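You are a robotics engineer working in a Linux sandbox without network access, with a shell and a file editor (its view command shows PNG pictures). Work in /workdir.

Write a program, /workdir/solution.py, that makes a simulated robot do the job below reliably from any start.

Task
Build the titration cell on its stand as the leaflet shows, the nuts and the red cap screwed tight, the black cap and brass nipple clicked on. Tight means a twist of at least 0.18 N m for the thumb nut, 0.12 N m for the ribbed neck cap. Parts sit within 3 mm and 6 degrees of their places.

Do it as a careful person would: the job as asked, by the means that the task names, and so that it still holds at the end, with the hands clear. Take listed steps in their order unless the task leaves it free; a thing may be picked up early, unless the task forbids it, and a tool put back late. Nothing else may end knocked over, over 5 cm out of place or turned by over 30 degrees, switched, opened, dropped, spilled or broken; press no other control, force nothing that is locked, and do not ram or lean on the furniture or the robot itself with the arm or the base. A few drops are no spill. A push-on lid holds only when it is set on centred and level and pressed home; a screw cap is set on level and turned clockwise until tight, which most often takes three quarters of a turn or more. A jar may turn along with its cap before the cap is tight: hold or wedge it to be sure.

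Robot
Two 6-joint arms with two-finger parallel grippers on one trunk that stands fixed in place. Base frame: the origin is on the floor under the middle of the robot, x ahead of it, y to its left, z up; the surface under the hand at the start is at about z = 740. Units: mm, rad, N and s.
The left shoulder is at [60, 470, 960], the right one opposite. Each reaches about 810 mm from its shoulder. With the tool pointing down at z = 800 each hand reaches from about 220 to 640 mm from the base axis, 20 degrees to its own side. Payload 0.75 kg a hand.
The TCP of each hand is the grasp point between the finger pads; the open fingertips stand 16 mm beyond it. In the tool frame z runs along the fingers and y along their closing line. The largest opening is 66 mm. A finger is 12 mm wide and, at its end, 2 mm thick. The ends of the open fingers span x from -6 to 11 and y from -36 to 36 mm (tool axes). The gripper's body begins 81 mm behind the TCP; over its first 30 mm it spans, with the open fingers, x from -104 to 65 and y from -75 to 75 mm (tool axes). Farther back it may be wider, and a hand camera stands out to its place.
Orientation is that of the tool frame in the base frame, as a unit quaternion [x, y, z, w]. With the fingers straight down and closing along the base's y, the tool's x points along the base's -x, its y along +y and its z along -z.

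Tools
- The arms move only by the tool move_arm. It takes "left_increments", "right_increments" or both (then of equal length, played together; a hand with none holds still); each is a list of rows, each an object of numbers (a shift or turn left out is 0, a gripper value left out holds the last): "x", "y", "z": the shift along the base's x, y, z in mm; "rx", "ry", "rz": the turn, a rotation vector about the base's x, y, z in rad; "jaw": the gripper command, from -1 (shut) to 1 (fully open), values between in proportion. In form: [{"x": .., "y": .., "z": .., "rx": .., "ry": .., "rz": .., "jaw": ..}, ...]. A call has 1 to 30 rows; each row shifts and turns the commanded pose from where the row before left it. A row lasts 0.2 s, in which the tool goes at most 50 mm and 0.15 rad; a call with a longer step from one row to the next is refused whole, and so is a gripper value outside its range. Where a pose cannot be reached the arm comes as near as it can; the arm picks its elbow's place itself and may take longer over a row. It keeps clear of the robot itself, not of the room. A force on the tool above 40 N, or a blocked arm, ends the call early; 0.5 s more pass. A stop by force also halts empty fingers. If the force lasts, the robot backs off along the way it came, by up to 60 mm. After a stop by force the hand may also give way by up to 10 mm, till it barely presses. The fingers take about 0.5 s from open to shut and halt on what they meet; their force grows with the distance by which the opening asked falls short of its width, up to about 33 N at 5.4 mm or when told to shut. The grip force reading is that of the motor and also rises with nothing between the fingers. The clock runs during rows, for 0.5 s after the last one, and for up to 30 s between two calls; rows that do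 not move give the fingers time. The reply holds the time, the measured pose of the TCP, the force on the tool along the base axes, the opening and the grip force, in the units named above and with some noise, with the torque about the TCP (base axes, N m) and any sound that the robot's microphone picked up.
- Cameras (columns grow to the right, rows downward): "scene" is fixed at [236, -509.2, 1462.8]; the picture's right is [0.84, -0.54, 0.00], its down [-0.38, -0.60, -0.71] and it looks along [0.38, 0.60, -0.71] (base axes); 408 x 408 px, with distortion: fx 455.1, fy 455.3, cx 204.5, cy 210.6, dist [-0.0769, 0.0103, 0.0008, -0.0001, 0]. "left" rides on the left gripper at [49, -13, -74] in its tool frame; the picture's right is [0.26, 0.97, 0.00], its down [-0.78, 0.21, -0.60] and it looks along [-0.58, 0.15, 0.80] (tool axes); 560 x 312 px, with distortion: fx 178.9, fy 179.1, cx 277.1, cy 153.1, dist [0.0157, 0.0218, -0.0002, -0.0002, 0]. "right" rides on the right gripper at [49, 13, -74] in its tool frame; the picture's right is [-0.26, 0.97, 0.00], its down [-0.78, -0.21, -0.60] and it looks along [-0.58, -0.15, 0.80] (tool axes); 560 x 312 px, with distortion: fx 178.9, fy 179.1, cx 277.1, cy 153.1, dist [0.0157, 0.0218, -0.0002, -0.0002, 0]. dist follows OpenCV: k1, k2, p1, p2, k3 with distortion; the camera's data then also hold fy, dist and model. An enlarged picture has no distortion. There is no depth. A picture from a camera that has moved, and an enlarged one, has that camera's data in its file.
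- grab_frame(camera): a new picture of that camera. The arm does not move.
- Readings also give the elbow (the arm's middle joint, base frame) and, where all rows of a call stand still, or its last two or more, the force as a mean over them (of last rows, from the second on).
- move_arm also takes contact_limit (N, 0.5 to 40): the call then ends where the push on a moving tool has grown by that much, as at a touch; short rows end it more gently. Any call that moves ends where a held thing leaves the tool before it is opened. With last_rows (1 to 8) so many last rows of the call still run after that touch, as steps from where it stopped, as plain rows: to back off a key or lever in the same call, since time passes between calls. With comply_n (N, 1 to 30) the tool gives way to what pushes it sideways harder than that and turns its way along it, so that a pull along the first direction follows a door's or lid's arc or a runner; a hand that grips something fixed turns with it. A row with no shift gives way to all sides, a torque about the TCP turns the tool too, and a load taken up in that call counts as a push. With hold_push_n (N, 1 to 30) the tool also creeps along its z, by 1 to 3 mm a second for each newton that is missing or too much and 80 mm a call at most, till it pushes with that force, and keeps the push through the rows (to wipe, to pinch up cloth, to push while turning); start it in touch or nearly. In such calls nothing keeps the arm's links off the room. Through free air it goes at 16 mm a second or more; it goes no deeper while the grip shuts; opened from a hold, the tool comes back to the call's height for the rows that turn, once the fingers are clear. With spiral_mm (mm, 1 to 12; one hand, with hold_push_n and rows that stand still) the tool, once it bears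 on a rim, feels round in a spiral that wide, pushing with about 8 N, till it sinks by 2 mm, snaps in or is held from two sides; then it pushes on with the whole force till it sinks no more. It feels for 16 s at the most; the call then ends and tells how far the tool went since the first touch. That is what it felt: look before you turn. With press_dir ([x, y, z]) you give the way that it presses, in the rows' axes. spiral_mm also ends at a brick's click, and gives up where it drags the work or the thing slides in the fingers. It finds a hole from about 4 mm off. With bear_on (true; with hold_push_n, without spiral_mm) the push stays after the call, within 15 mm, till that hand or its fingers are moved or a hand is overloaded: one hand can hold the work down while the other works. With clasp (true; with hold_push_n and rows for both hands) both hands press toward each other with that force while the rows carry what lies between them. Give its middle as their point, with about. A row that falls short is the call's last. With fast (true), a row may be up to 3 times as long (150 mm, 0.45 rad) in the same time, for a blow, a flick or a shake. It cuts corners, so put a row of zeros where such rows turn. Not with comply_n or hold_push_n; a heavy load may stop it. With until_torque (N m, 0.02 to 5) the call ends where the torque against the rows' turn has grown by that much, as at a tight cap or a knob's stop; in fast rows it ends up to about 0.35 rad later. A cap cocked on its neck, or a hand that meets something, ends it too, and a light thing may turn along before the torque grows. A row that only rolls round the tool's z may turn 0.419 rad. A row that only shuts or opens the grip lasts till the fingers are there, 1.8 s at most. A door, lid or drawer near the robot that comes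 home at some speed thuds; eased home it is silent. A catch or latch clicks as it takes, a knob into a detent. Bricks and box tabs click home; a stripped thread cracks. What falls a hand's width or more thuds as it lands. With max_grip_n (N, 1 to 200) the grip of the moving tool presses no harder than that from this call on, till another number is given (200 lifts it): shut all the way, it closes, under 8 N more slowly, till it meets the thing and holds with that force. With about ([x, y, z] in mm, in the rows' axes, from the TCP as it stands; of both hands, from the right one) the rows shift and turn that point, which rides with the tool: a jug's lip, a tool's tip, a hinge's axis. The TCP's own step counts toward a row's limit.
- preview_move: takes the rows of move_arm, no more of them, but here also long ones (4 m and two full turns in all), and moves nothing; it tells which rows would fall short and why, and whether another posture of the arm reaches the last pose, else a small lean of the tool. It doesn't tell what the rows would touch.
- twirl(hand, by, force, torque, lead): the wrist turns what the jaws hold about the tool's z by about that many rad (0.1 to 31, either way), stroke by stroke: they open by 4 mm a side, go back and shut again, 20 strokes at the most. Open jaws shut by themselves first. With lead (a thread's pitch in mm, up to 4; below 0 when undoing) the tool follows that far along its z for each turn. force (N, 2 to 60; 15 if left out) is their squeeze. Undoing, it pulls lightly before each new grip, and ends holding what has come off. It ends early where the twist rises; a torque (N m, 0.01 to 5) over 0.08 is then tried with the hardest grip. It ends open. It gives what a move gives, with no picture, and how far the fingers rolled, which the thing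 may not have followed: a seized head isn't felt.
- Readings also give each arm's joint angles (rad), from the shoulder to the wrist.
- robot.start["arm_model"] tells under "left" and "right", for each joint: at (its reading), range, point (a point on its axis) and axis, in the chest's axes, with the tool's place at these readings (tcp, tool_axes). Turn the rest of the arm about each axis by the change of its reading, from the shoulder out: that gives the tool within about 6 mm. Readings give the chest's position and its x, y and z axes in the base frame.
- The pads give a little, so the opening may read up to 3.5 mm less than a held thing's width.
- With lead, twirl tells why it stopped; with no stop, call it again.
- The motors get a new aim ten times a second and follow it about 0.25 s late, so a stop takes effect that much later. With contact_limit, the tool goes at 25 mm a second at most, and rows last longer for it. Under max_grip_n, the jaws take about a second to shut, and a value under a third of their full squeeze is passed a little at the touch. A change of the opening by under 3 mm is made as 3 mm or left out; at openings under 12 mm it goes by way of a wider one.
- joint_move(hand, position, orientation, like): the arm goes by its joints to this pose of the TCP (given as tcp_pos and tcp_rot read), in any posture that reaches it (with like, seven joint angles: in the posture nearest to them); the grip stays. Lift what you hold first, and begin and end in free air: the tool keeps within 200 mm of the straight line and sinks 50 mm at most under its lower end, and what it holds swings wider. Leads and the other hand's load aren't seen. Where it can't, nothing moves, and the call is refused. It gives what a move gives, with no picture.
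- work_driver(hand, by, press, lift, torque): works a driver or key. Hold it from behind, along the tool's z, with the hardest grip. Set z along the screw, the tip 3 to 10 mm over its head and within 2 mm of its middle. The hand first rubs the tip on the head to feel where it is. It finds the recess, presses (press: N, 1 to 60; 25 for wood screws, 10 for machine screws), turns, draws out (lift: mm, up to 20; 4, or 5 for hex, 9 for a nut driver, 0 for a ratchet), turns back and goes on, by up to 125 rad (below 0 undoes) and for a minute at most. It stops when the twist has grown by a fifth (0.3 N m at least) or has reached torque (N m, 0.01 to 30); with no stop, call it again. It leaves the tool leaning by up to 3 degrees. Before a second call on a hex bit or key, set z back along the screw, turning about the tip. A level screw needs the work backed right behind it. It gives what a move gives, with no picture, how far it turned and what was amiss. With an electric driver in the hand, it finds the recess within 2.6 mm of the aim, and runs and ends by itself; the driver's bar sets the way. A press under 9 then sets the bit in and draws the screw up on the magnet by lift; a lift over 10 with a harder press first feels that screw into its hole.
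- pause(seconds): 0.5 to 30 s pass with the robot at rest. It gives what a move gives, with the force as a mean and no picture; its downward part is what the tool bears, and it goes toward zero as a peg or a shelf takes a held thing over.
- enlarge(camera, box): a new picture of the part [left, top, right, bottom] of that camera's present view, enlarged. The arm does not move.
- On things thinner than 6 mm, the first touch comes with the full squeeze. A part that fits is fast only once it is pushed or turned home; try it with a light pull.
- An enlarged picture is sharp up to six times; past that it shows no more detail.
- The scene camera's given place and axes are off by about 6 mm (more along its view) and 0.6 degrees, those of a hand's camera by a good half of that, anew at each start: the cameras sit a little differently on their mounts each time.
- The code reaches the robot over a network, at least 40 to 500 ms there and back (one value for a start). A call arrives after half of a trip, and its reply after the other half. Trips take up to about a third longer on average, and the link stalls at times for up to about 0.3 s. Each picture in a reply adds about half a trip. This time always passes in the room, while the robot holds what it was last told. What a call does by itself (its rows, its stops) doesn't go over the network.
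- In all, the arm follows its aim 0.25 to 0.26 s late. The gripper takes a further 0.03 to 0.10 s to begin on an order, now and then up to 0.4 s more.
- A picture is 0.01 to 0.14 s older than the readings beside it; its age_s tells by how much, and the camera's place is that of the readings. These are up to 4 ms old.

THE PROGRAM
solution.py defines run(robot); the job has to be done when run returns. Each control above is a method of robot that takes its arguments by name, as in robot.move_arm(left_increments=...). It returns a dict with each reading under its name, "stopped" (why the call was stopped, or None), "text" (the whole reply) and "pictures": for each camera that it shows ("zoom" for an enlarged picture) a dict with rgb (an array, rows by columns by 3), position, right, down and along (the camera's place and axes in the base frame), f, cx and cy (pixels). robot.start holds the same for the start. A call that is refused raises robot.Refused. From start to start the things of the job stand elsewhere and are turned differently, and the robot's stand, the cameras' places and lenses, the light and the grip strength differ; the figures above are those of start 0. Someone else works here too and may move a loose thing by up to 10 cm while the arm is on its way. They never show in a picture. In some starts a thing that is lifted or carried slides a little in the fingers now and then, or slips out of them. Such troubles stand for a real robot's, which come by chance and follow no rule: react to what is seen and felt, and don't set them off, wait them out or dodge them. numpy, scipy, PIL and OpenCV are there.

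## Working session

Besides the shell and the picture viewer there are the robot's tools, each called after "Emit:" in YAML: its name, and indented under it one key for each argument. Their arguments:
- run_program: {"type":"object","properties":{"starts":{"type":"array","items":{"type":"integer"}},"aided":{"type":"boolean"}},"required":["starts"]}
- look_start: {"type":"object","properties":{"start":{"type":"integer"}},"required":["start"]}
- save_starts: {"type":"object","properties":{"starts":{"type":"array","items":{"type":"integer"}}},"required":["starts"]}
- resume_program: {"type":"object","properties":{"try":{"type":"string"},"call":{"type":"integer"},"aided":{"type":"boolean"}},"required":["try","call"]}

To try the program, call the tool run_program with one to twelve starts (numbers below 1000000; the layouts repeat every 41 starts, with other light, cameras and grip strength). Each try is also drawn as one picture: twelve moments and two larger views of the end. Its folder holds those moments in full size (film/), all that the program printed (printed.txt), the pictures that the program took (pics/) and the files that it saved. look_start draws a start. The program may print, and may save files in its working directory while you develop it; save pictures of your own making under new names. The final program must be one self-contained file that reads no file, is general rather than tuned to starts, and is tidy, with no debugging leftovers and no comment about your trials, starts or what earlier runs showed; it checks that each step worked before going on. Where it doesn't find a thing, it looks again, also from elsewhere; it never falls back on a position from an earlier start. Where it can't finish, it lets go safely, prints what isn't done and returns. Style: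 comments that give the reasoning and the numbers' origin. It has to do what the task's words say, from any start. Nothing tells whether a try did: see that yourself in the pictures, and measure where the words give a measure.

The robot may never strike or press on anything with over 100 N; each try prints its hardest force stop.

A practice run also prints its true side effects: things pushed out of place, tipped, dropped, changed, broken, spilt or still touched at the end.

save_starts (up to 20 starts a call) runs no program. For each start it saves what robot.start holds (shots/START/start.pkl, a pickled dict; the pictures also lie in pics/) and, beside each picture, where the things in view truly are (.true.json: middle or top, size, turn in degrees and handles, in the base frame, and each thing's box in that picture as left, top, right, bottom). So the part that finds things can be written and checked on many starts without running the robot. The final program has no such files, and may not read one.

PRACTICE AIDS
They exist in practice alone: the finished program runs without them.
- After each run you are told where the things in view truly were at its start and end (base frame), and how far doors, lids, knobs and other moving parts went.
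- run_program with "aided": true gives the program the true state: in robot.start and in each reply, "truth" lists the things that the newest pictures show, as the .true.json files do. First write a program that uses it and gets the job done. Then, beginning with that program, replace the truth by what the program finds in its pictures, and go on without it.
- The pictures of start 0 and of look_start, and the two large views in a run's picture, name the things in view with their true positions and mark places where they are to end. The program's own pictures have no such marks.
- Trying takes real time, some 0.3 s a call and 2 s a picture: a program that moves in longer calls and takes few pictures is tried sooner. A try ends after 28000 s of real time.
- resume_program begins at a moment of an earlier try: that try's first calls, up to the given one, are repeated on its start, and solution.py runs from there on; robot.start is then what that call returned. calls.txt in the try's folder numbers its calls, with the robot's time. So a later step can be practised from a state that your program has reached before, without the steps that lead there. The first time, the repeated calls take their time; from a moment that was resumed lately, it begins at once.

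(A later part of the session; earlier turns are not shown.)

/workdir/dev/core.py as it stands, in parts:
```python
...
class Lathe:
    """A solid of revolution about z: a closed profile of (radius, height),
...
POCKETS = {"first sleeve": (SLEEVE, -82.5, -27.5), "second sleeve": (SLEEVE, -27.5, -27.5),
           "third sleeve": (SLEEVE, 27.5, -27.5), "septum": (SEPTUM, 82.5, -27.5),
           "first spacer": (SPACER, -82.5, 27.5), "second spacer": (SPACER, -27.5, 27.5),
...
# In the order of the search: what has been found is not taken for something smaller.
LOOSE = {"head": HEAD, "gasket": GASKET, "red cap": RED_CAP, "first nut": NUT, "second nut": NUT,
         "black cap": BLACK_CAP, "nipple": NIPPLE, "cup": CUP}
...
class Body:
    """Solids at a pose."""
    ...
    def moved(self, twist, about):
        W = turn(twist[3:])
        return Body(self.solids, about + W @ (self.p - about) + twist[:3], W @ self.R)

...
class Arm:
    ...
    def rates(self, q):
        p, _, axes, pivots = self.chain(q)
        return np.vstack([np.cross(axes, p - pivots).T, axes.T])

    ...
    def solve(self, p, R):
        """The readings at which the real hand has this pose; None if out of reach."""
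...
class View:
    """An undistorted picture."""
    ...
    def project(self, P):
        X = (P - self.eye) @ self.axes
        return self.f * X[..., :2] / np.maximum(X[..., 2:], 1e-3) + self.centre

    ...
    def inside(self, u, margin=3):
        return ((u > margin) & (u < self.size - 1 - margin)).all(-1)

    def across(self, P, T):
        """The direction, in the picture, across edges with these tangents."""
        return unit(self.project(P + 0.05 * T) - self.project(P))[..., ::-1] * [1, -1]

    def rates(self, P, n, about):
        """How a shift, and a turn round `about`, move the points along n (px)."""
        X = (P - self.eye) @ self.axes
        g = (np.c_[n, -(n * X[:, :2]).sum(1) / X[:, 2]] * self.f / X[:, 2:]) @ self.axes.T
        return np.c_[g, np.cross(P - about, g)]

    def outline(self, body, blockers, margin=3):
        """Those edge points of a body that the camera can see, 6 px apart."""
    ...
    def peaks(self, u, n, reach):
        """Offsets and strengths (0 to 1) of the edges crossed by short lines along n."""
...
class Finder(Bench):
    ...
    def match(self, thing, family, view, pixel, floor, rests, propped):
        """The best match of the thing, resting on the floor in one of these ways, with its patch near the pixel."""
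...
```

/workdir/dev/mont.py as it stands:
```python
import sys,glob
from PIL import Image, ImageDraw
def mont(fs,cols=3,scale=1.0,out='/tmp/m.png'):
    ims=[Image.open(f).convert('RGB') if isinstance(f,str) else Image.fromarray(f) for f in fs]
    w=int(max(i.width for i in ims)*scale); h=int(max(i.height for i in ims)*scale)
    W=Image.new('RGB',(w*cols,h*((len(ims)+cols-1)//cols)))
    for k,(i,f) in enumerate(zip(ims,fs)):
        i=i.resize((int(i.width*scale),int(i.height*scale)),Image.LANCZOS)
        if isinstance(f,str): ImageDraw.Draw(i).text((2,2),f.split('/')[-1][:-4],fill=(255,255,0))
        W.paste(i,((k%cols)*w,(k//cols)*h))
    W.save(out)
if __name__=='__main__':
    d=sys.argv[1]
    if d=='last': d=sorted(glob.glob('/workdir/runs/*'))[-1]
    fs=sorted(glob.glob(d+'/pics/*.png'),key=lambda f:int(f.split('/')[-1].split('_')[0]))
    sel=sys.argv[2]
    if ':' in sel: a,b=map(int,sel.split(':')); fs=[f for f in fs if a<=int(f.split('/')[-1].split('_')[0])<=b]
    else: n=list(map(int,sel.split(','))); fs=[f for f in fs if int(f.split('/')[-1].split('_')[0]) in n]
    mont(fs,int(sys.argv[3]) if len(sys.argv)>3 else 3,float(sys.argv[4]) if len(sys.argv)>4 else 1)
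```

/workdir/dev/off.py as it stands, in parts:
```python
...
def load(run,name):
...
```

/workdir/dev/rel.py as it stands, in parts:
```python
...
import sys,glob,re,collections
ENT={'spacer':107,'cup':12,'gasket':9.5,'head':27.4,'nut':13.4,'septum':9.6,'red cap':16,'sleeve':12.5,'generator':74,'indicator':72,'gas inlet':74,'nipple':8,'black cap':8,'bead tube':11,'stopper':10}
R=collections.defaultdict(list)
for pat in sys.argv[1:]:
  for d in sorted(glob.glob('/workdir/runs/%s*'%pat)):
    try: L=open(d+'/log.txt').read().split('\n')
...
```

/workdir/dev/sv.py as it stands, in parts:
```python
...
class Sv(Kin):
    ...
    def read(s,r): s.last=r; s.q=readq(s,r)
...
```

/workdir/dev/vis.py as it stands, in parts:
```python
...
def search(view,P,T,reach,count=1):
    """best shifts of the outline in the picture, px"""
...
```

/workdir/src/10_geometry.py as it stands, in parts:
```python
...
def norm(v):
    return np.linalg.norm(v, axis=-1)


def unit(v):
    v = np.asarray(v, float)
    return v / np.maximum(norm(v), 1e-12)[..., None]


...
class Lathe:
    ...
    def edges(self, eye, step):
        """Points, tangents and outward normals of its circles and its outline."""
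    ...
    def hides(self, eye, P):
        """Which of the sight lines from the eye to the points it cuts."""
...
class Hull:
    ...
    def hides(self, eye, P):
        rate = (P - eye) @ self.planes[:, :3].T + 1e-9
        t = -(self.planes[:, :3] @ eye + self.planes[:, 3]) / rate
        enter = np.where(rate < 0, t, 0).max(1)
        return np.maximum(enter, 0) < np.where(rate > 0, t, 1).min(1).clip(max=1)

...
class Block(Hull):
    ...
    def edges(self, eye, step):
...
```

```bash
cd /workdir; cat dev/fitdims.py; cat dev/off.py; cat dev/harness.py; cat dev/dims.py | head -40
```

```text
from off import *
def fitdims(make,D,free,views,poses,sigmas=(3,2,1.4,0.9,0.7),cam=(.3,.3,.3,.002,.002,.002),blockers=None,sd0=1.5):
    """views[i]=(view,k): sees the object at poses[k]=[x,y,z,yaw] (x,y,yaw free); each view has a small own error"""
    D=dict(D); nf=len(free); npz=3*len(poses); tw=np.zeros((len(views),6)); N=nf+npz+6*len(views)
    def body(E,k,j):
        b=Body(make(E),np.array(poses[k][:3],float),rz(poses[k][3])); return b.moved(tw[j],b.middle) if j is not None else b
    for sigma in sigmas:
        Js=[];ds=[];ss=[]
        for j,(v,k) in enumerate(views):
            b=body(D,k,j); step=max(5.0137*norm(b.middle-v.eye)/v.f,.4137); P,T,Nn=b.edges(v.eye,step); idx=np.flatnonzero(v.inside(v.project(P)))
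            for o in [b]+(blockers[j] if blockers else []): idx=idx[~o.hides(v.eye,P[idx]+.05*Nn[idx]+.8*unit(v.eye-P[idx]))]
            if getattr(v,'mask',None) is not None:
                u=v.project(P[idx]).astype(int); idx=idx[~v.mask[u[:,1],u[:,0]]]
            if len(idx)<5: continue
            u=v.project(P[idx]); n=v.across(P[idx],T[idx]); d,s=v.peaks(u,n,int(3*sigma)+2); J=np.zeros((len(idx),N))
            for i,key in enumerate(free):
                for eps in (1e-4,-1e-4):
                    E=dict(D); E[key]+=eps; P2=Body(make(E),b.p,b.R).edges(v.eye,step)[0]
                    if len(P2)==len(P): J[:,i]=((v.project(P2[idx])-u)*n).sum(1)/eps; break
            J[:,nf+3*k:nf+3*k+3]=v.rates(P[idx],n,b.p)[:,[0,1,5]]; J[:,nf+npz+6*j:][:,:6]=v.rates(P[idx],n,b.middle)
            Js.append(J); ds.append(d); ss.append(s)
        J,d,s=np.vstack(Js),np.vstack(ds),np.vstack(ss); z=np.zeros(N)
        reg=np.r_[np.full(nf,1/sd0**2),np.tile([.01,.01,100],len(poses)),np.tile(1/np.square(cam),len(views))]; z0=np.r_[np.zeros(nf+npz),tw.ravel()]
        for _ in range(10):
            r=s*np.exp(-.5*((d-(J@z)[:,None])/sigma)**2); tot=r.sum(1); t=(r*d).sum(1)/(tot+1e-9); w=tot/(tot+.25)/(4*sigma**2)
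            H=J.T@(J*w[:,None])+np.diag(reg); z=np.linalg.solve(H,J.T@(w*t)-reg*z0)
        for i,key in enumerate(free): D[key]+=z[i]
        for k,p in enumerate(poses): p[0]+=z[nf+3*k]; p[1]+=z[nf+3*k+1]; p[3]+=z[nf+3*k+2]
        tw+=z[nf+npz:].reshape(-1,6)
    sd=np.sqrt(np.diag(np.linalg.inv(H)))
    print('support %.2f rms %.2f'%((tot/(tot+.25)).mean(),np.sqrt((w*(t-J@z)**2).sum()/w.sum())),' '.join('%s=%.2f(%.2f)'%(k,D[k],sd[i]) for i,k in enumerate(free)))
    return D,[body(D,k,j) for j,(v,k) in enumerate(views)]
def darkmask(v):
    g=v.image.max(2); m=(g<75).astype(np.uint8); m=cv2.morphologyEx(m,cv2.MORPH_OPEN,np.ones((9,9)))
    n,l,st,_=cv2.connectedComponentsWithStats(m); out=np.zeros(m.shape,np.uint8)
    for i in range(1,n):
        if st[i,1]+st[i,3]>=m.shape[0]: out[l==i]=1
    return cv2.dilate(out,np.ones((9,9)))>0
from go import *
class Null:
    start={}; Refused=OSError
def load(run,name):
    os.chdir('/tmp')
    d=glob.glob('/workdir/runs/%s'%run)[0]
    g=restore(d+'/state_%s.pkl'%name,Null())
    kinds={'stand':STAND,'tray':TRAY,'rack':RACK,'leaflet':LEAFLET,**LOOSE,**{k:v[0] for k,v in {**POCKETS,**HOLES}.items()}}
    for k,t in g.named.items(): t.kind=kinds[k]
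    homes(g)
    g.log=lambda *a:print(*map(fmt,a))
    return g
import kin
def pic(run,n):
    d='/workdir/runs/'+run; ns=[c[0] for c in kin.load(d) if c[1]=='enlarge']
    fs=sorted(glob.glob(d+'/pics/*_zoom.png'),key=lambda f:int(f.split('/')[-1].split('_')[0]))
    assert len(fs)==len(ns),(len(fs),len(ns))
    return cv2.imread(fs[ns.index(n)])
import sys,pickle,os,time
sys.path.insert(0,'/workdir/dev')
import core
from core import *
from kin import Log,truth
np.set_printoptions(precision=1,suppress=True,linewidth=200)
def fmt(a): return '%.2f'%a if isinstance(a,(float,np.floating)) else str(a)
def overlay(view,fit,label):
    sc=1.25; im=cv2.resize(view.image.clip(0,255).astype(np.uint8),None,fx=sc,fy=sc,interpolation=cv2.INTER_CUBIC)
    for (P,T),col in zip(fit.outlines(fit.twist),[(255,0,255)]+[(0,255,0)]*30):
        for u in view.project(P): cv2.circle(im,tuple(np.round(((u+.5)*sc-.5)*16).astype(int)),12,col,-1,cv2.LINE_AA,4)
    cv2.putText(im,label,(3,im.shape[0]-6),0,.5,(255,255,0),1,cv2.LINE_AA); return im
class Dev:
    nfit=0
    def log(s,*a):
        with open('log.txt','a') as f: print('%d'%s.robot.n,*map(fmt,a),file=f)
    def save(s,name):
        r=s.robot; objs=[s,s.scene,*s.arms,*[a.camera for a in s.arms]]
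        for o in objs: o.robot=None
        pickle.dump(s,open('state_%s.pkl'%name,'wb'))
        for o in objs: o.robot=r
        s.log('SAVED',name,'call',r.n)
def restore(path,robot,n=0):
    s=pickle.load(open(path,'rb')); r=Log(robot); r.n=n
    for o in [s,s.scene,*s.arms,*[a.camera for a in s.arms]]: o.robot=r
    for a in s.arms:
        if a.side+'_tcp_pos' in robot.start: a.note(robot.start)
    return s
_run=Fit.run
def run(f,*a,**k):
    t=time.time(); _run(f,*a,**k); r=f.view.camera.robot; Dev.nfit+=1; os.makedirs('fits',exist_ok=True)
    label='%d.%d %s %s %s %s'%(r.n,Dev.nfit,f.view.camera.name,f.things[0].name,' '.join('%.2f'%x for x in f.support[:4]),f.count[:4])
    cv2.imwrite('fits/%04d_%03d.jpg'%(r.n,Dev.nfit),overlay(f.view,f,label)[...,::-1])
    with open('log.txt','a') as o: print(label,'d',f.twist[:3],f.twist[3:6]/DEG,'%.2fs'%(time.time()-t),file=o)
    return f
Fit.run=run

_call=Arm.call
def call(a,name,**k):
    r=_call(a,name,**k)
    if a.aim is not None and not r['stopped']:
        with open('loads.txt','a') as f: print(a.sign,*a.aim.round(5),*a.q.round(5),*r[a.side+'_ft_force'],*r[a.side+'_torque'],file=f)
    for l in r['text'].split('\n'):
        if not l.startswith(('left_','right_','chest','time_s','left joints','right joints')):
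            with open('log.txt','a') as f: print(a.robot.n,'TEXT',l,file=f)
    return r
Arm.call=call
from vis import *
from kin import rz
from scipy.optimize import least_squares
from mont import mont
def bundle(make,D,free,views,bodies,rounds=(3,1.5,0.9,0.7),prior=None):
    """views[i] sees bodies[i] (pose only); make(D)->shape"""
    D=dict(D)
    for sigma in rounds:
        ref=make(D); data=[]
        for v,b in zip(views,bodies):
            b.shape=ref; P,T,idx,step=visible(v,[b]); u=v.project(P); n=v.normals(P,T); d,s=v.peaks(u,n,int(3*sigma)+2)
            data.append([idx,step,u,n,d,s])
        def pred(z):
            E=dict(D); E.update({k:D[k]+z[i] for i,k in enumerate(free)}); sh=make(E); out=[]
            for j,(v,b,(idx,step,u,n,d,s)) in enumerate(zip(views,bodies,data)):
                bb=Body(sh,b.p,b.R).moved(z[len(free)+6*j:][:6]); P=bb.edges(v.eye,step,ref)[0][idx]
                out.append(((v.project(P)-u)*n).sum(1))
            return np.concatenate(out)
        nz=len(free)+6*len(views); eps=1e-4; p0=pred(np.zeros(nz))
        J=np.stack([(pred(eps*np.eye(nz)[i])-p0)/eps for i in range(nz)],1); z=np.zeros(nz)
        d=np.vstack([a[4] for a in data]); s=np.vstack([a[5] for a in data])
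        reg=np.r_[np.full(len(free),1.0),np.tile(prior if prior is not None else [.01,.01,.01,100,100,100],len(views))]
        for _ in range(10):
            t,w=assign(d,s,J@z,sigma); H=J.T@(J*w[:,None])+np.diag(reg); z=np.linalg.solve(H,J.T@(w*t))
        for i,k in enumerate(free): D[k]+=z[i]
        for j,b in enumerate(bodies):
            m=b.moved(z[len(free)+6*j:][:6]); b.p,b.R=m.p,m.R
    sd=np.sqrt(np.diag(np.linalg.inv(H)))
    print('support %.2f rms %.2f'%(w.mean(),np.sqrt((w*(t-J@z)**2).sum()/w.sum())),' '.join('%s=%.2f(%.2f)'%(k,D[k],sd[i]) for i,k in enumerate(free)))
    for b in bodies: b.shape=make(D)
    return D
import glob
from kin import load,Kin,readq
def pictures(d):
    o=load(d); fs=sorted([f for f in glob.glob(d+'/pics/*.png') if not f.split('/')[-1].startswith('000_')],key=lambda f:int(f.split('/')[-1].split('_')[0]))
    out=[]; last=o[0][3]; k=0
    for n,name,kw,r,note in o[1:]:
        if 'left_tcp_pos' in r: last=r
        for c in r['pictures']:
            out.append(dict(file=fs[k],cam=kw.get('camera'),read=last,note=note,n=n)); k+=1
```

```bash
cd /workdir/dev; python3 - <<'EOF'
import glob,cv2,re
from mont import mont
ims=[]
for d in sorted(glob.glob('/workdir/runs/071_*')):
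    L=open(d+'/log.txt').read().split('\n')
    i=[k for k,l in enumerate(L) if 'SAVED septum_over' in l][0]
    for l in L[i-4:i]:
        m=re.match(r'(\d+)\.(\d+) \w+ septum',l)
        if m:
            f=d+'/fits/%04d_%03d.jpg'%(int(m.group(1)),int(m.group(2)))
            im=cv2.imread(f)[...,::-1]
            import numpy as np
            mask=(im[...,0]>200)&(im[...,2]>200)&(im[...,1]<110); ys,xs=np.nonzero(mask); cx,cy=int(xs.mean()),int(ys.mean())
            p=cv2.copyMakeBorder(im,100,100,100,100,0)[cy:cy+200,cx:cx+200].copy(); cv2.putText(p,d[-3:]+' '+l.split()[3],(2,14),0,.5,(255,255,0),1); ims.append(p)
mont(ims,6,1.2)
EOF
```

```text
<stdin>:13: RuntimeWarning: Mean of empty slice.
numpy/_core/_methods.py:144: RuntimeWarning: invalid value encountered in scalar divide
  ret = ret.dtype.type(ret / rcount)
Traceback (most recent call last):
  File "<stdin>", line 13, in <module>
ValueError: cannot convert float NaN to integer
```

View /tmp/m.png

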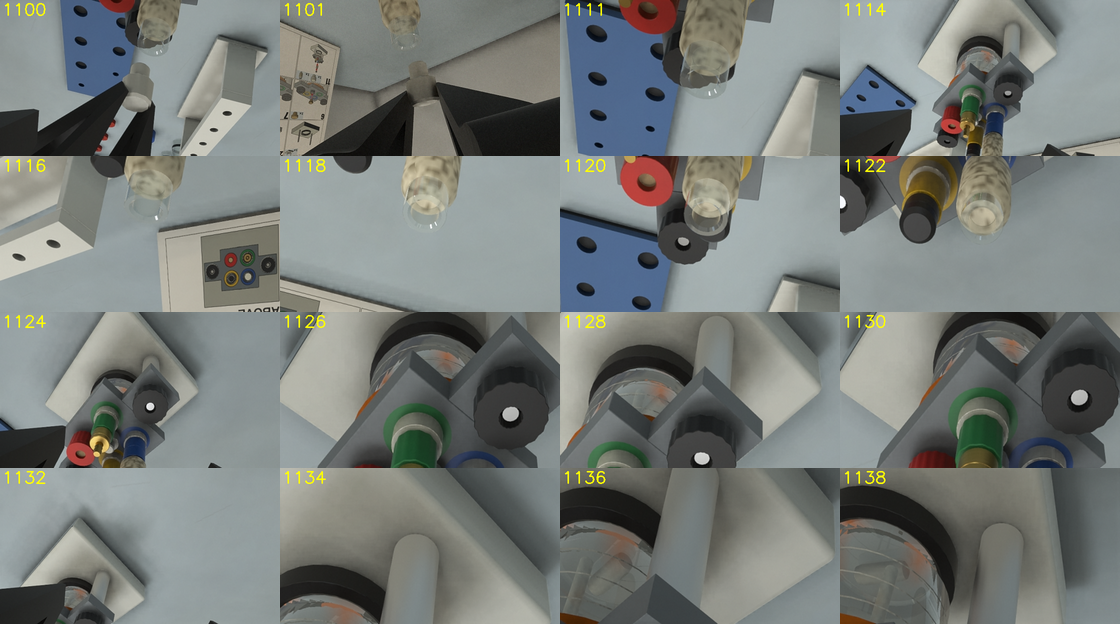

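```bash
cd /workdir/dev; cat > held.py <<'EOF'
# crops of the fits of a held part over its seat, for each start of a run
import glob,cv2,re,sys,numpy as np
from mont import mont
ims=[]; part=sys.argv[2]; S=int(sys.argv[3]) if len(sys.argv)>3 else 90
for d in sorted(glob.glob('/workdir/runs/%s_*'%sys.argv[1])):
    L=open(d+'/log.txt').read().split('\n')
    i=[k for k,l in enumerate(L) if 'SAVED %s_over'%part.replace(' ','_') in l][0]
    for l in L[i-4:i]:
        m=re.match(r'(\d+)\.(\d+) \w+ '+part,l)
        if m:
            f=d+'/fits/%04d_%03d.jpg'%(int(m.group(1)),int(m.group(2)))
            im=cv2.imread(f)[...,::-1]; x=im.astype(int)
            mask=(x[...,0]-x[...,1]>50)&(x[...,2]-x[...,1]>50); ys,xs=np.nonzero(mask); cx,cy=int(np.median(xs)),int(np.median(ys))
            p=cv2.copyMakeBorder(im,S,S,S,S,0)[cy:cy+2*S,cx:cx+2*S].copy(); cv2.putText(p,d[-3:]+' '+re.search(r' (\d\.\d\d) ',l).group(1),(2,14),0,.5,(255,255,0),1); ims.append(p)
mont(ims,6,120/S)
EOF
python3 held.py 071 septum
```

```text
(no output)
```

View /tmp/m.png

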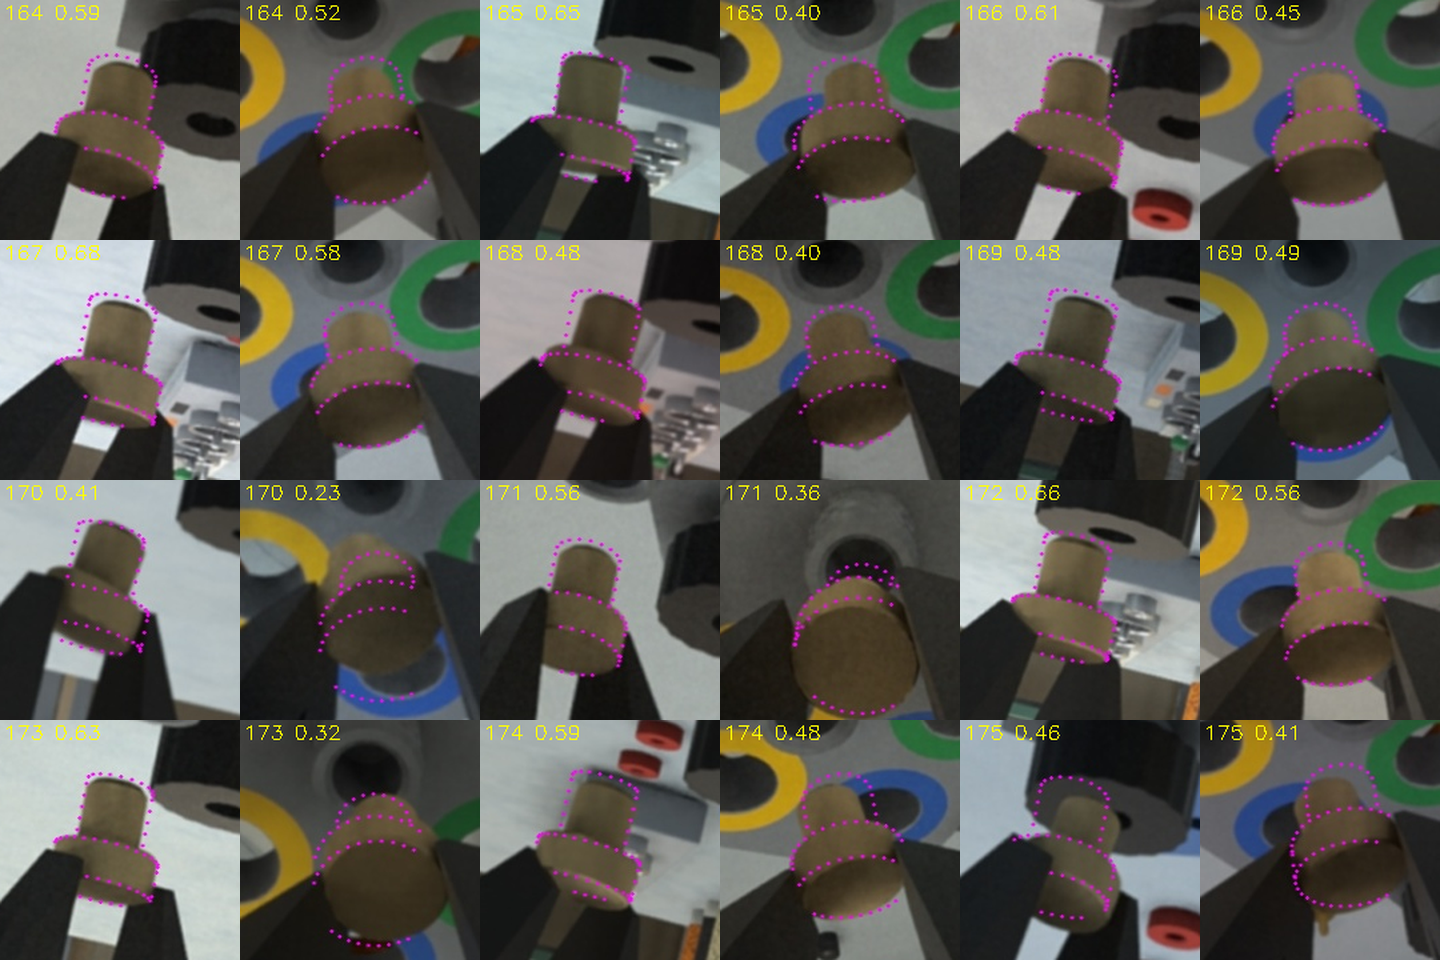

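```bash
cd /workdir; python3 - <<'EOF'
import glob,json,collections
S=collections.defaultdict(set)
for f in glob.glob('shots/*/pics/*.true.json')+glob.glob('shots/*/*.true.json'):
    j=json.load(open(f))
    for t in (j if isinstance(j,list) else j.get('things',[])):
        S[t.get('name')].add(str(t.get('size')))
for k,v in S.items(): print(k,list(v)[:3])
EOF
cd dev; python3 held.py 071 "first sleeve" 100
```

```text
cell stand ['[150.0, 130.0, 147.0]']
cell cup ['[66.0, 66.0, 75.0]']
cell gasket ['[75.0, 75.0, 10.0]']
cell head ['[142.0, 74.0, 28.0]']
spacer ['[18.0, 18.0, 80.0]']
small stir bar ['[9.0, 9.0, 25.0]']
joint sleeve ['[21.0, 21.0, 21.0]']
septum plug ['[15.0, 15.0, 15.0]']
generator electrode ['[19.0, 19.0, 101.0]']
indicator electrode ['[18.0, 18.0, 104.0]']
gas inlet ['[18.0, 18.0, 102.0]']
bead tube ['[21.0, 21.0, 59.0]']
vent stopper ['[16.0, 16.0, 21.0]']
thumb nut ['[28.0, 28.0, 16.0]']
```

View /tmp/m.png

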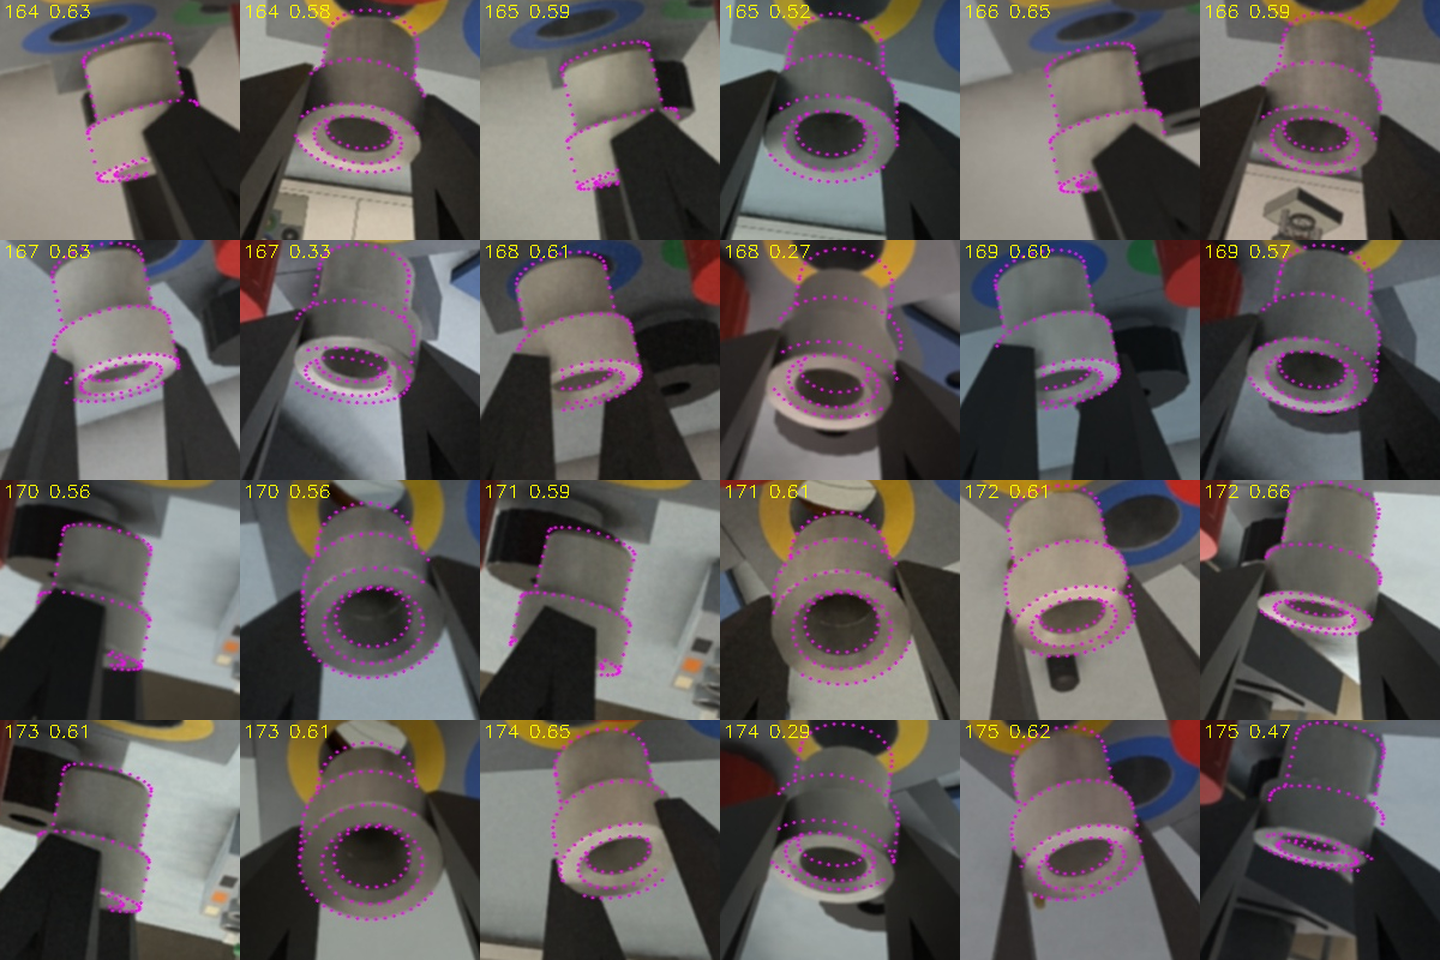

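```bash
cd /workdir/dev; cat > refit.py <<'EOF'
# fits a part's dimensions to the stored views of it in the hand
from off import *
import json
from mont import mont
from fitdims import darkmask
def picture(run,n):
    d='/workdir/runs/'+run; ns=[c[0] for c in kin.load(d) if c[1]=='enlarge']
    fs=sorted(glob.glob(d+'/pics/*_zoom.png'),key=lambda f:int(f.split('/')[-1].split('_')[0]))[-len(ns):]
    f=fs[ns.index(n)]; j=json.load(open(f[:-4]+'.json')); j['rgb']=cv2.imread(f)[...,::-1]; return j
def views(pats,names):
    out=[]
    for pat in pats:
      for d in sorted(glob.glob('/workdir/runs/%s*'%pat)):
        run=d.split('/')[-1]; L=open(d+'/log.txt').read().split('\n')
        for name in names:
            tag=name.replace(' ','_')+'_over'; idx=[k for k,l in enumerate(L) if 'SAVED '+tag in l]
            if len(idx)!=1: continue
            g=load(run,tag); t=g.named[name]
            for l in L[idx[0]-4:idx[0]]:
                m=re.match(r'(\d+)\.\d+ (\w+) '+name,l)
                if m:
                    v=View(getattr(g,m.group(2)).camera,picture(run,int(m.group(1)))); v.run=run; v.g=g; v.thing=t; v.own=t.parent.side==m.group(2); v.pair=(run,name)
                    out.append((v,t.body()))
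    return out
def bundle(make,D,free,vb,sigmas=(4,2.5,1.4,0.9,0.8),cam=(1,1,1,.06,.06,.06),sd0=1.0,floor=0.0):
    D=dict(D); nf=len(free); tw=np.zeros((len(vb),6)); reg=1/np.square(cam)
    def body(E,j): b=Body(make(E),vb[j][1].p,vb[j][1].R); return b.moved(tw[j],vb[j][1].middle)
    for sigma in sigmas:
        data=[]
        for j,(v,b0) in enumerate(vb):
            b=body(D,j); step=max(5.0137*norm(b.middle-v.eye)/v.f,.4137); P,T,Nn=b.edges(v.eye,step); idx=np.flatnonzero(v.inside(v.project(P)))
            for o in [b]+v.hands: idx=idx[~o.hides(v.eye,P[idx]+.05*Nn[idx]+.8*unit(v.eye-P[idx]))]
            u=v.project(P[idx]); n=v.across(P[idx],T[idx]); d,s=v.peaks(u,n,int(3*sigma)+2); A=np.zeros((len(idx),nf))
            for i,key in enumerate(free):
                for eps in (1e-4,-1e-4):
                    E=dict(D); E[key]+=eps; P2=Body(make(E),b.p,b.R).edges(v.eye,step)[0]
                    if len(P2)==len(P): A[:,i]=((v.project(P2[idx])-u)*n).sum(1)/eps; break
            data.append((A,v.rates(P[idx],n,b0.middle+tw[j,:3]),d,s))
        z=np.zeros(nf); y=np.zeros((len(vb),6)); sup=np.zeros(len(vb))
        for _ in range(8):
            H=np.eye(nf)/sd0**2; r=np.zeros(nf); keep=[]
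            for j,(A,B,d,s) in enumerate(data):
                p=s*np.exp(-.5*((d-(A@z+B@y[j])[:,None])/sigma)**2); tot=p.sum(1); t=(p*d).sum(1)/(tot+1e-9); w=tot/(tot+.25); sup[j]=w.mean(); w=w/(4*sigma**2)
                C=np.linalg.inv(B.T@(B*w[:,None])+np.diag(reg)); AB=A.T@(B*w[:,None]); rb=B.T@(w*t)-reg*tw[j]
                if sup[j]>floor: H+=A.T@(A*w[:,None])-AB@C@AB.T; r+=A.T@(w*t)-AB@C@rb
                keep.append((C,AB,rb))
            z=np.linalg.solve(H,r) if nf else z
            for j,(C,AB,rb) in enumerate(keep): y[j]=C@(rb-AB.T@z)
        for i,key in enumerate(free): D[key]+=z[i]
        tw+=y
    sd=np.sqrt(np.diag(np.linalg.inv(H))) if nf else []
    own=np.array([v.own for v,_ in vb])
    print('support other %.3f own %.3f'%(sup[~own].mean(),sup[own].mean()),' '.join('%s=%.2f(%.2f)'%(k,D[k],sd[i]) for i,k in enumerate(free)))
    return D,[body(D,j) for j in range(len(vb))],sup
def show(vb,bodies,sup=None,S=70,cols=6,k=3):
    ims=[]
    for j,((v,_),b) in enumerate(zip(vb,bodies)):
        c=v.project(b.middle); x,y=int(c[0]),int(c[1])
        im=cv2.resize(cv2.copyMakeBorder(v.image.clip(0,255).astype(np.uint8),S,S,S,S,0)[y:y+2*S,x:x+2*S],None,fx=k,fy=k,interpolation=cv2.INTER_CUBIC)
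        im=np.clip(im*(200/np.percentile(im,98)),0,255).astype(np.uint8)
        for u in v.project(v.outline(b,v.hands)[0]): cv2.circle(im,tuple(np.round(((u-[x-S,y-S]+.5)*k-.5)*16).astype(int)),20,(255,0,255),-1,cv2.LINE_AA,4)
        cv2.putText(im,v.run[-3:]+(' %.2f'%sup[j] if sup is not None else ''),(2,20),0,.7,(255,255,0),2); ims.append(im)
    mont(ims,cols,1440/cols/(2*S*k))
EOF
cat > /tmp/a.py <<'EOF'
from refit import *
vb=views(['071','064'],['septum']); print(len(vb))
make=lambda D:[rod((D['r0'],-D['L']),(D['r'],-D['c']),(D['r'],0),(D['R'],0),(D['R'],D['h']))]
old=lambda D:SEPTUM.solids
bundle(old,{},[],vb)
D=dict(r0=3.6,L=9.6,r=4.5,c=8.5,R=7.5,h=5.1)
D,B,s=bundle(make,D,list(D),vb)
D,B,s=bundle(make,D,list(D),vb,floor=.42)
show(vb[:12],B,s,cols=4)
EOF
PYTHONPATH=/workdir/dev python3 /tmp/a.py; sed -n '/^class Lathe/,/^class /p' ../src/10_geometry.py
```

```text
class Lathe:
    """A solid of revolution about z: a closed profile of (radius, height),
    running outward along the bottom, up the outside and back over the top.

    glass: hides nothing.  plain: corners that leave no line in a picture.
    lines: further circles that do.  drawn=False: only blocks views and moves.
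    """

    def __init__(self, profile, at=(0, 0, 0), glass=False, plain=(), lines=(), drawn=True):
        self.profile, self.at = np.array(profile, float), np.array(at, float)
        self.glass, self.plain, self.lines, self.drawn = glass, plain, lines, drawn
        self.sides = np.roll(self.profile, -1, 0) - self.profile
        self.radius = self.profile[:, 0].max()
        self.corners = self.at + list(itertools.product(
            (-self.radius, self.radius), (-self.radius, self.radius),
            (self.profile[:, 1].min(), self.profile[:, 1].max())))

    def edges(self, eye, step):
        """Points, tangents and outward normals of its circles and its outline."""
        def ring(r, z, normal, a):
            c, s = np.cos(a), np.sin(a)
            return (np.stack([r * c, r * s, z + 0 * a], 1), np.stack([-s, c, 0 * a], 1),
                    np.stack([normal[0] * c, normal[0] * s, normal[1] + 0 * a], 1))

        def around(r):
            count = max(12, int(2 * np.pi * r / step))
            return (np.arange(count) + 0.5) * 2 * np.pi / count

        eye = eye - self.at
        normals = unit(self.sides[:, ::-1] * [1, -1])
        found = [ring(r, z, (0.7, 0.7), around(r)) for r, z in self.lines]
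        for i, ((r, z), side, normal) in enumerate(zip(self.profile, self.sides, normals)):
            if r > 0 and i not in self.plain:
                found.append(ring(r, z, unit(normal + normals[i - 1]), around(r)))
            # The outline of a cone is the two lines where a ray just grazes it.
            if side[1] > 0.5 * step:
                cos = (r - normal[1] * (eye[2] - z) / normal[0]) / max(norm(eye[:2]), 1e-6)
                count = max(1, int(norm(side) / step))
                k = (np.arange(count) + 0.5) / count
                for sign in (1, -1) if abs(cos) < 1 else ():
                    a = np.full(count, bearing(eye) + sign * np.arccos(cos))
                    P, _, N = ring(r + k * side[0], z + k * side[1], normal, a)
                    found.append((P, ring(0, 0, unit(side), a)[2], N))
        P, T, N = (np.vstack(a) for a in zip(*found))
        return P + self.at, T, N

    def hides(self, eye, P):
        """Which of the sight lines from the eye to the points it cuts."""
        hidden = np.zeros(len(P), bool)
        o, d = eye - self.at, P - eye
        dd, od, oo = (d[:, :2] ** 2).sum(1) + 1e-9, d[:, :2] @ o[:2], o[:2] @ o[:2]
        near = np.flatnonzero(oo - od * od / dd < self.radius ** 2)
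        if self.glass or not len(near):
            return hidden
        dd, od, dz = dd[near], od[near], d[near, 2] + 1e-9
        for (r0, z0), (r1, z1) in zip(self.profile, self.profile + self.sides):
            if abs(z1 - z0) < 1e-6:
                t = (z0 - o[2]) / dz
                rr = oo + 2 * t * od + t * t * dd
                hidden[near] |= (t > 0) & (t < 1) & ((rr - r0 * r0) * (rr - r1 * r1) < 0)
            elif r0 + r1 > 0:
                k = (r1 - r0) / (z1 - z0)
                m = r0 + k * (o[2] - z0)
                a, b = dd - (k * dz) ** 2 + 1e-12, od - m * k * dz
                square = b * b - a * (oo - m * m)
                for sign in (1, -1):
                    t = (sign * np.sqrt(np.maximum(square, 0)) - b) / a
                    z = o[2] + t * dz
                    hidden[near] |= (square > 0) & (t > 0) & (t < 1) & ((z - z0) * (z - z1) < 0)
        return hidden

    def distance(self, P):
        """From the points to its surface; below zero inside."""
        d = (np.c_[norm((P - self.at)[:, :2]), P[:, 2] - self.at[2]])[:, None] - self.profile
        t = np.clip((d * self.sides).sum(2) / ((self.sides ** 2).sum(1) + 1e-9), 0, 1)
        level = d[..., 1] / (self.sides[:, 1] + 1e-9)
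        crossed = (level >= 0) & (level < 1) & (d[..., 0] < level * self.sides[:, 0])
        return norm(d - t[..., None] * self.sides).min(1) * np.where(crossed.sum(1) % 2, -1, 1)


class Hull:Traceback (most recent call last):
  File "/tmp/a.py", line 1, in <module>
    from refit import *
  File "/workdir/dev/refit.py", line 2, in <module>
    from off import *
  File "/workdir/dev/off.py", line 1, in <module>
    from go import *
  File "/workdir/dev/go.py", line 1, in <module>
    from harness import *
  File "/workdir/dev/harness.py", line 3, in <module>
    import core
  File "/workdir/dev/core.py", line 19, in <module>
    import cv2
ModuleNotFoundError: No module named 'cv2'
```

View /tmp/m.png

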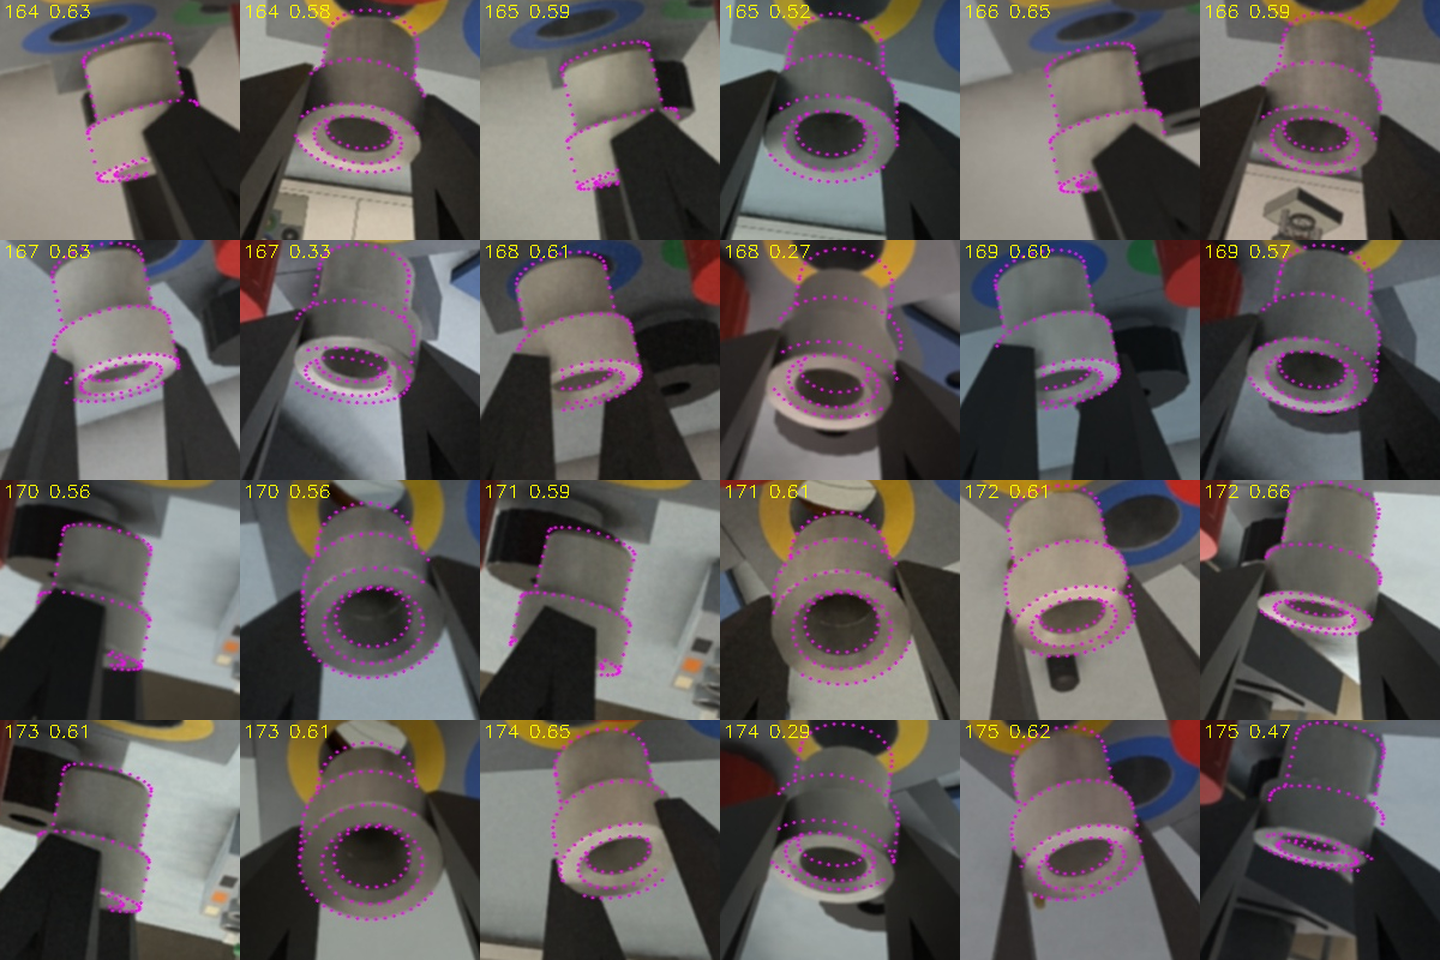

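```bash
cd /workdir/dev; python3 - < /tmp/a.py
```

```text
44
support other 0.517 own 0.500 
support other 0.714 own 0.663 r0=3.42(0.11) L=9.11(0.07) r=4.42(0.02) c=8.16(0.04) R=7.29(0.03) h=5.65(0.03)
support other 0.714 own 0.662 r0=3.40(0.12) L=9.12(0.07) r=4.42(0.02) c=8.16(0.04) R=7.29(0.03) h=5.65(0.03)
```

View /tmp/m.png

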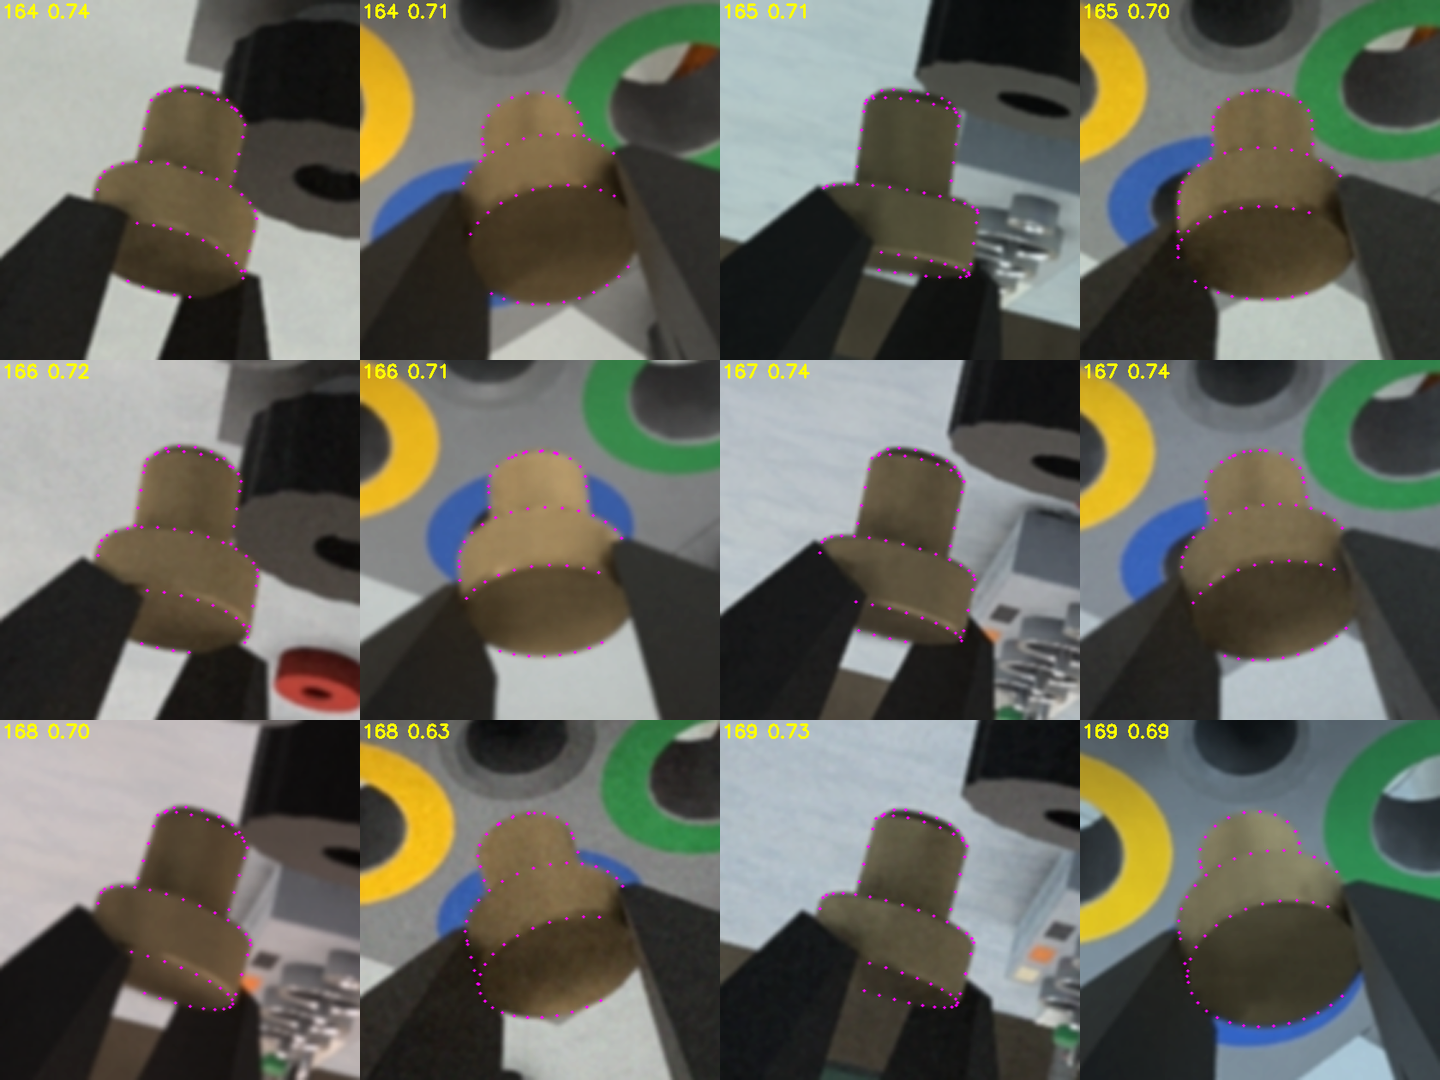

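```bash
cd /workdir/dev; cat > /tmp/a.py <<'EOF'
from refit import *
import sys
def do(names,kind,make,D,fixed=(),S=80,n=8):
    vb=views(['071','064'],names); print(names[0],len(vb))
    bundle(lambda D:kind.solids,{},[],vb)
    free=[k for k in D if k not in fixed]
    D,B,s=bundle(make,D,free,vb,floor=.3)
    D,B,s=bundle(make,D,free,vb,floor=.42)
    show(vb[:n],B,s,S=S,cols=4); os.system('cp /tmp/m.png /tmp/m_%s.png'%names[0].replace(' ','_'))
do(['first sleeve','third sleeve'],SLEEVE,lambda D:[Lathe([(D['b'],-D['L']),(D['r0'],-D['L']),(D['r'],-D['c']),(D['r'],0),(D['R'],0),(D['R'],D['h']),(D['m'],D['h']),(D['b'],D['k'])])],
   dict(b=5.55,L=12.5,r0=7.2,r=8.2,c=11.5,R=10.44,h=8.5,m=7.3,k=6.5))
do(['stopper'],STOPPER,lambda D:[rod((D['r0'],-D['L']),(D['r'],-D['c']),(D['r'],0),(D['R'],0),(D['R'],D['h']))],dict(r0=3.8,L=10,r=4.8,c=9,R=7.87,h=11.2))
do(['first nut','second nut'],NUT,lambda D:[Lathe([(D['b'],0),(D['r'],0),(D['r'],D['c']),(D['R'],D['c']),(D['R'],D['h']),(D['b'],D['h'])])],dict(b=4.3,r=8.3,c=4.9,R=13.8,h=15.7),S=100)
do(['red cap'],RED_CAP,lambda D:[Lathe([(8.3,0),(D['R'],0),(D['R'],D['h']),(D['b'],D['h']),(D['b'],D['k']),(8.3,D['k'])])],dict(R=12.43,h=19.9,b=4.4,k=17),S=100)
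do(['nipple'],NIPPLE,lambda D:[Lathe([(4.2,0),(D['R'],0),(D['R'],D['h']),(D['r'],D['h']),(D['r'],D['k']),(D['r0'],D['H']),(0,D['H']),(0,9),(4.2,9)],plain=(4,),lines=[(D['R'],D['l'])])],dict(R=7.48,h=12.7,r=2.9,k=20,r0=2.2,H=25.1,l=8.6))
do(['black cap'],BLACK_CAP,lambda D:[Lathe([(4.2,0),(D['R'],0),(D['R'],D['h']),(D['r'],D['H']),(0,D['H']),(0,9),(4.2,9)],lines=[(D['R'],D['l'])])],dict(R=7.97,h=14.9,r=6,H=17,l=9.2))
EOF
python3 - < /tmp/a.py; python3 - <<'EOF'
import cv2,numpy as np
cv2.imwrite('/tmp/m.png',np.vstack([cv2.imread('/tmp/m_%s.png'%n) for n in ('first_sleeve','stopper')]))
cv2.imwrite('/tmp/m2.png',np.vstack([cv2.imread('/tmp/m_%s.png'%n)[:360] for n in ('first_nut','red_cap','nipple','black_cap')]))
EOF
```

```text
first sleeve 94
support other 0.588 own 0.584 
support other 0.707 own 0.686 b=5.65(0.02) L=11.12(0.04) r0=8.14(0.03) r=8.23(0.02) c=11.03(0.03) R=10.46(0.02) h=8.84(0.02) m=7.19(0.02) k=7.34(0.03)
support other 0.707 own 0.686 b=5.65(0.02) L=11.12(0.04) r0=8.14(0.03) r=8.23(0.02) c=11.03(0.03) R=10.46(0.02) h=8.84(0.02) m=7.19(0.02) k=7.34(0.03)
stopper 48
support other 0.611 own 0.523 
support other 0.719 own 0.623 r0=4.15(0.22) L=9.43(0.12) r=4.76(0.02) c=9.04(0.04) R=7.88(0.03) h=10.88(0.03)
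support other 0.718 own 0.629 r0=4.21(0.22) L=9.41(0.12) r=4.76(0.02) c=9.04(0.04) R=7.88(0.03) h=10.87(0.03)
first nut 96
support other 0.692 own 0.683 
support other 0.701 own 0.684 b=4.32(0.02) r=7.81(0.04) c=5.02(0.03) R=13.66(0.02) h=15.92(0.03)
support other 0.701 own 0.684 b=4.32(0.02) r=7.81(0.04) c=5.02(0.03) R=13.66(0.02) h=15.92(0.03)
red cap 48
support other 0.727 own 0.713 
support other 0.742 own 0.728 R=12.42(0.02) h=19.71(0.03) b=4.41(0.02) k=16.26(0.07)
support other 0.742 own 0.728 R=12.42(0.02) h=19.71(0.03) b=4.41(0.02) k=16.26(0.07)
nipple 48
support other 0.645 own 0.671 
support other 0.647 own 0.701 R=7.32(0.02) h=12.88(0.04) r=2.80(0.02) k=21.52(0.35) r0=2.25(0.03) H=24.76(0.05) l=9.06(0.04)
support other 0.646 own 0.701 R=7.32(0.02) h=12.88(0.04) r=2.80(0.02) k=21.51(0.35) r0=2.25(0.03) H=24.75(0.05) l=9.06(0.04)
black cap 48
support other 0.640 own 0.656 
support other 0.644 own 0.663 R=7.96(0.02) h=14.88(0.04) r=6.01(0.02) H=16.96(0.04) l=8.60(0.04)
support other 0.645 own 0.663 R=7.96(0.02) h=14.88(0.04) r=6.01(0.02) H=16.96(0.04) l=8.60(0.04)
```

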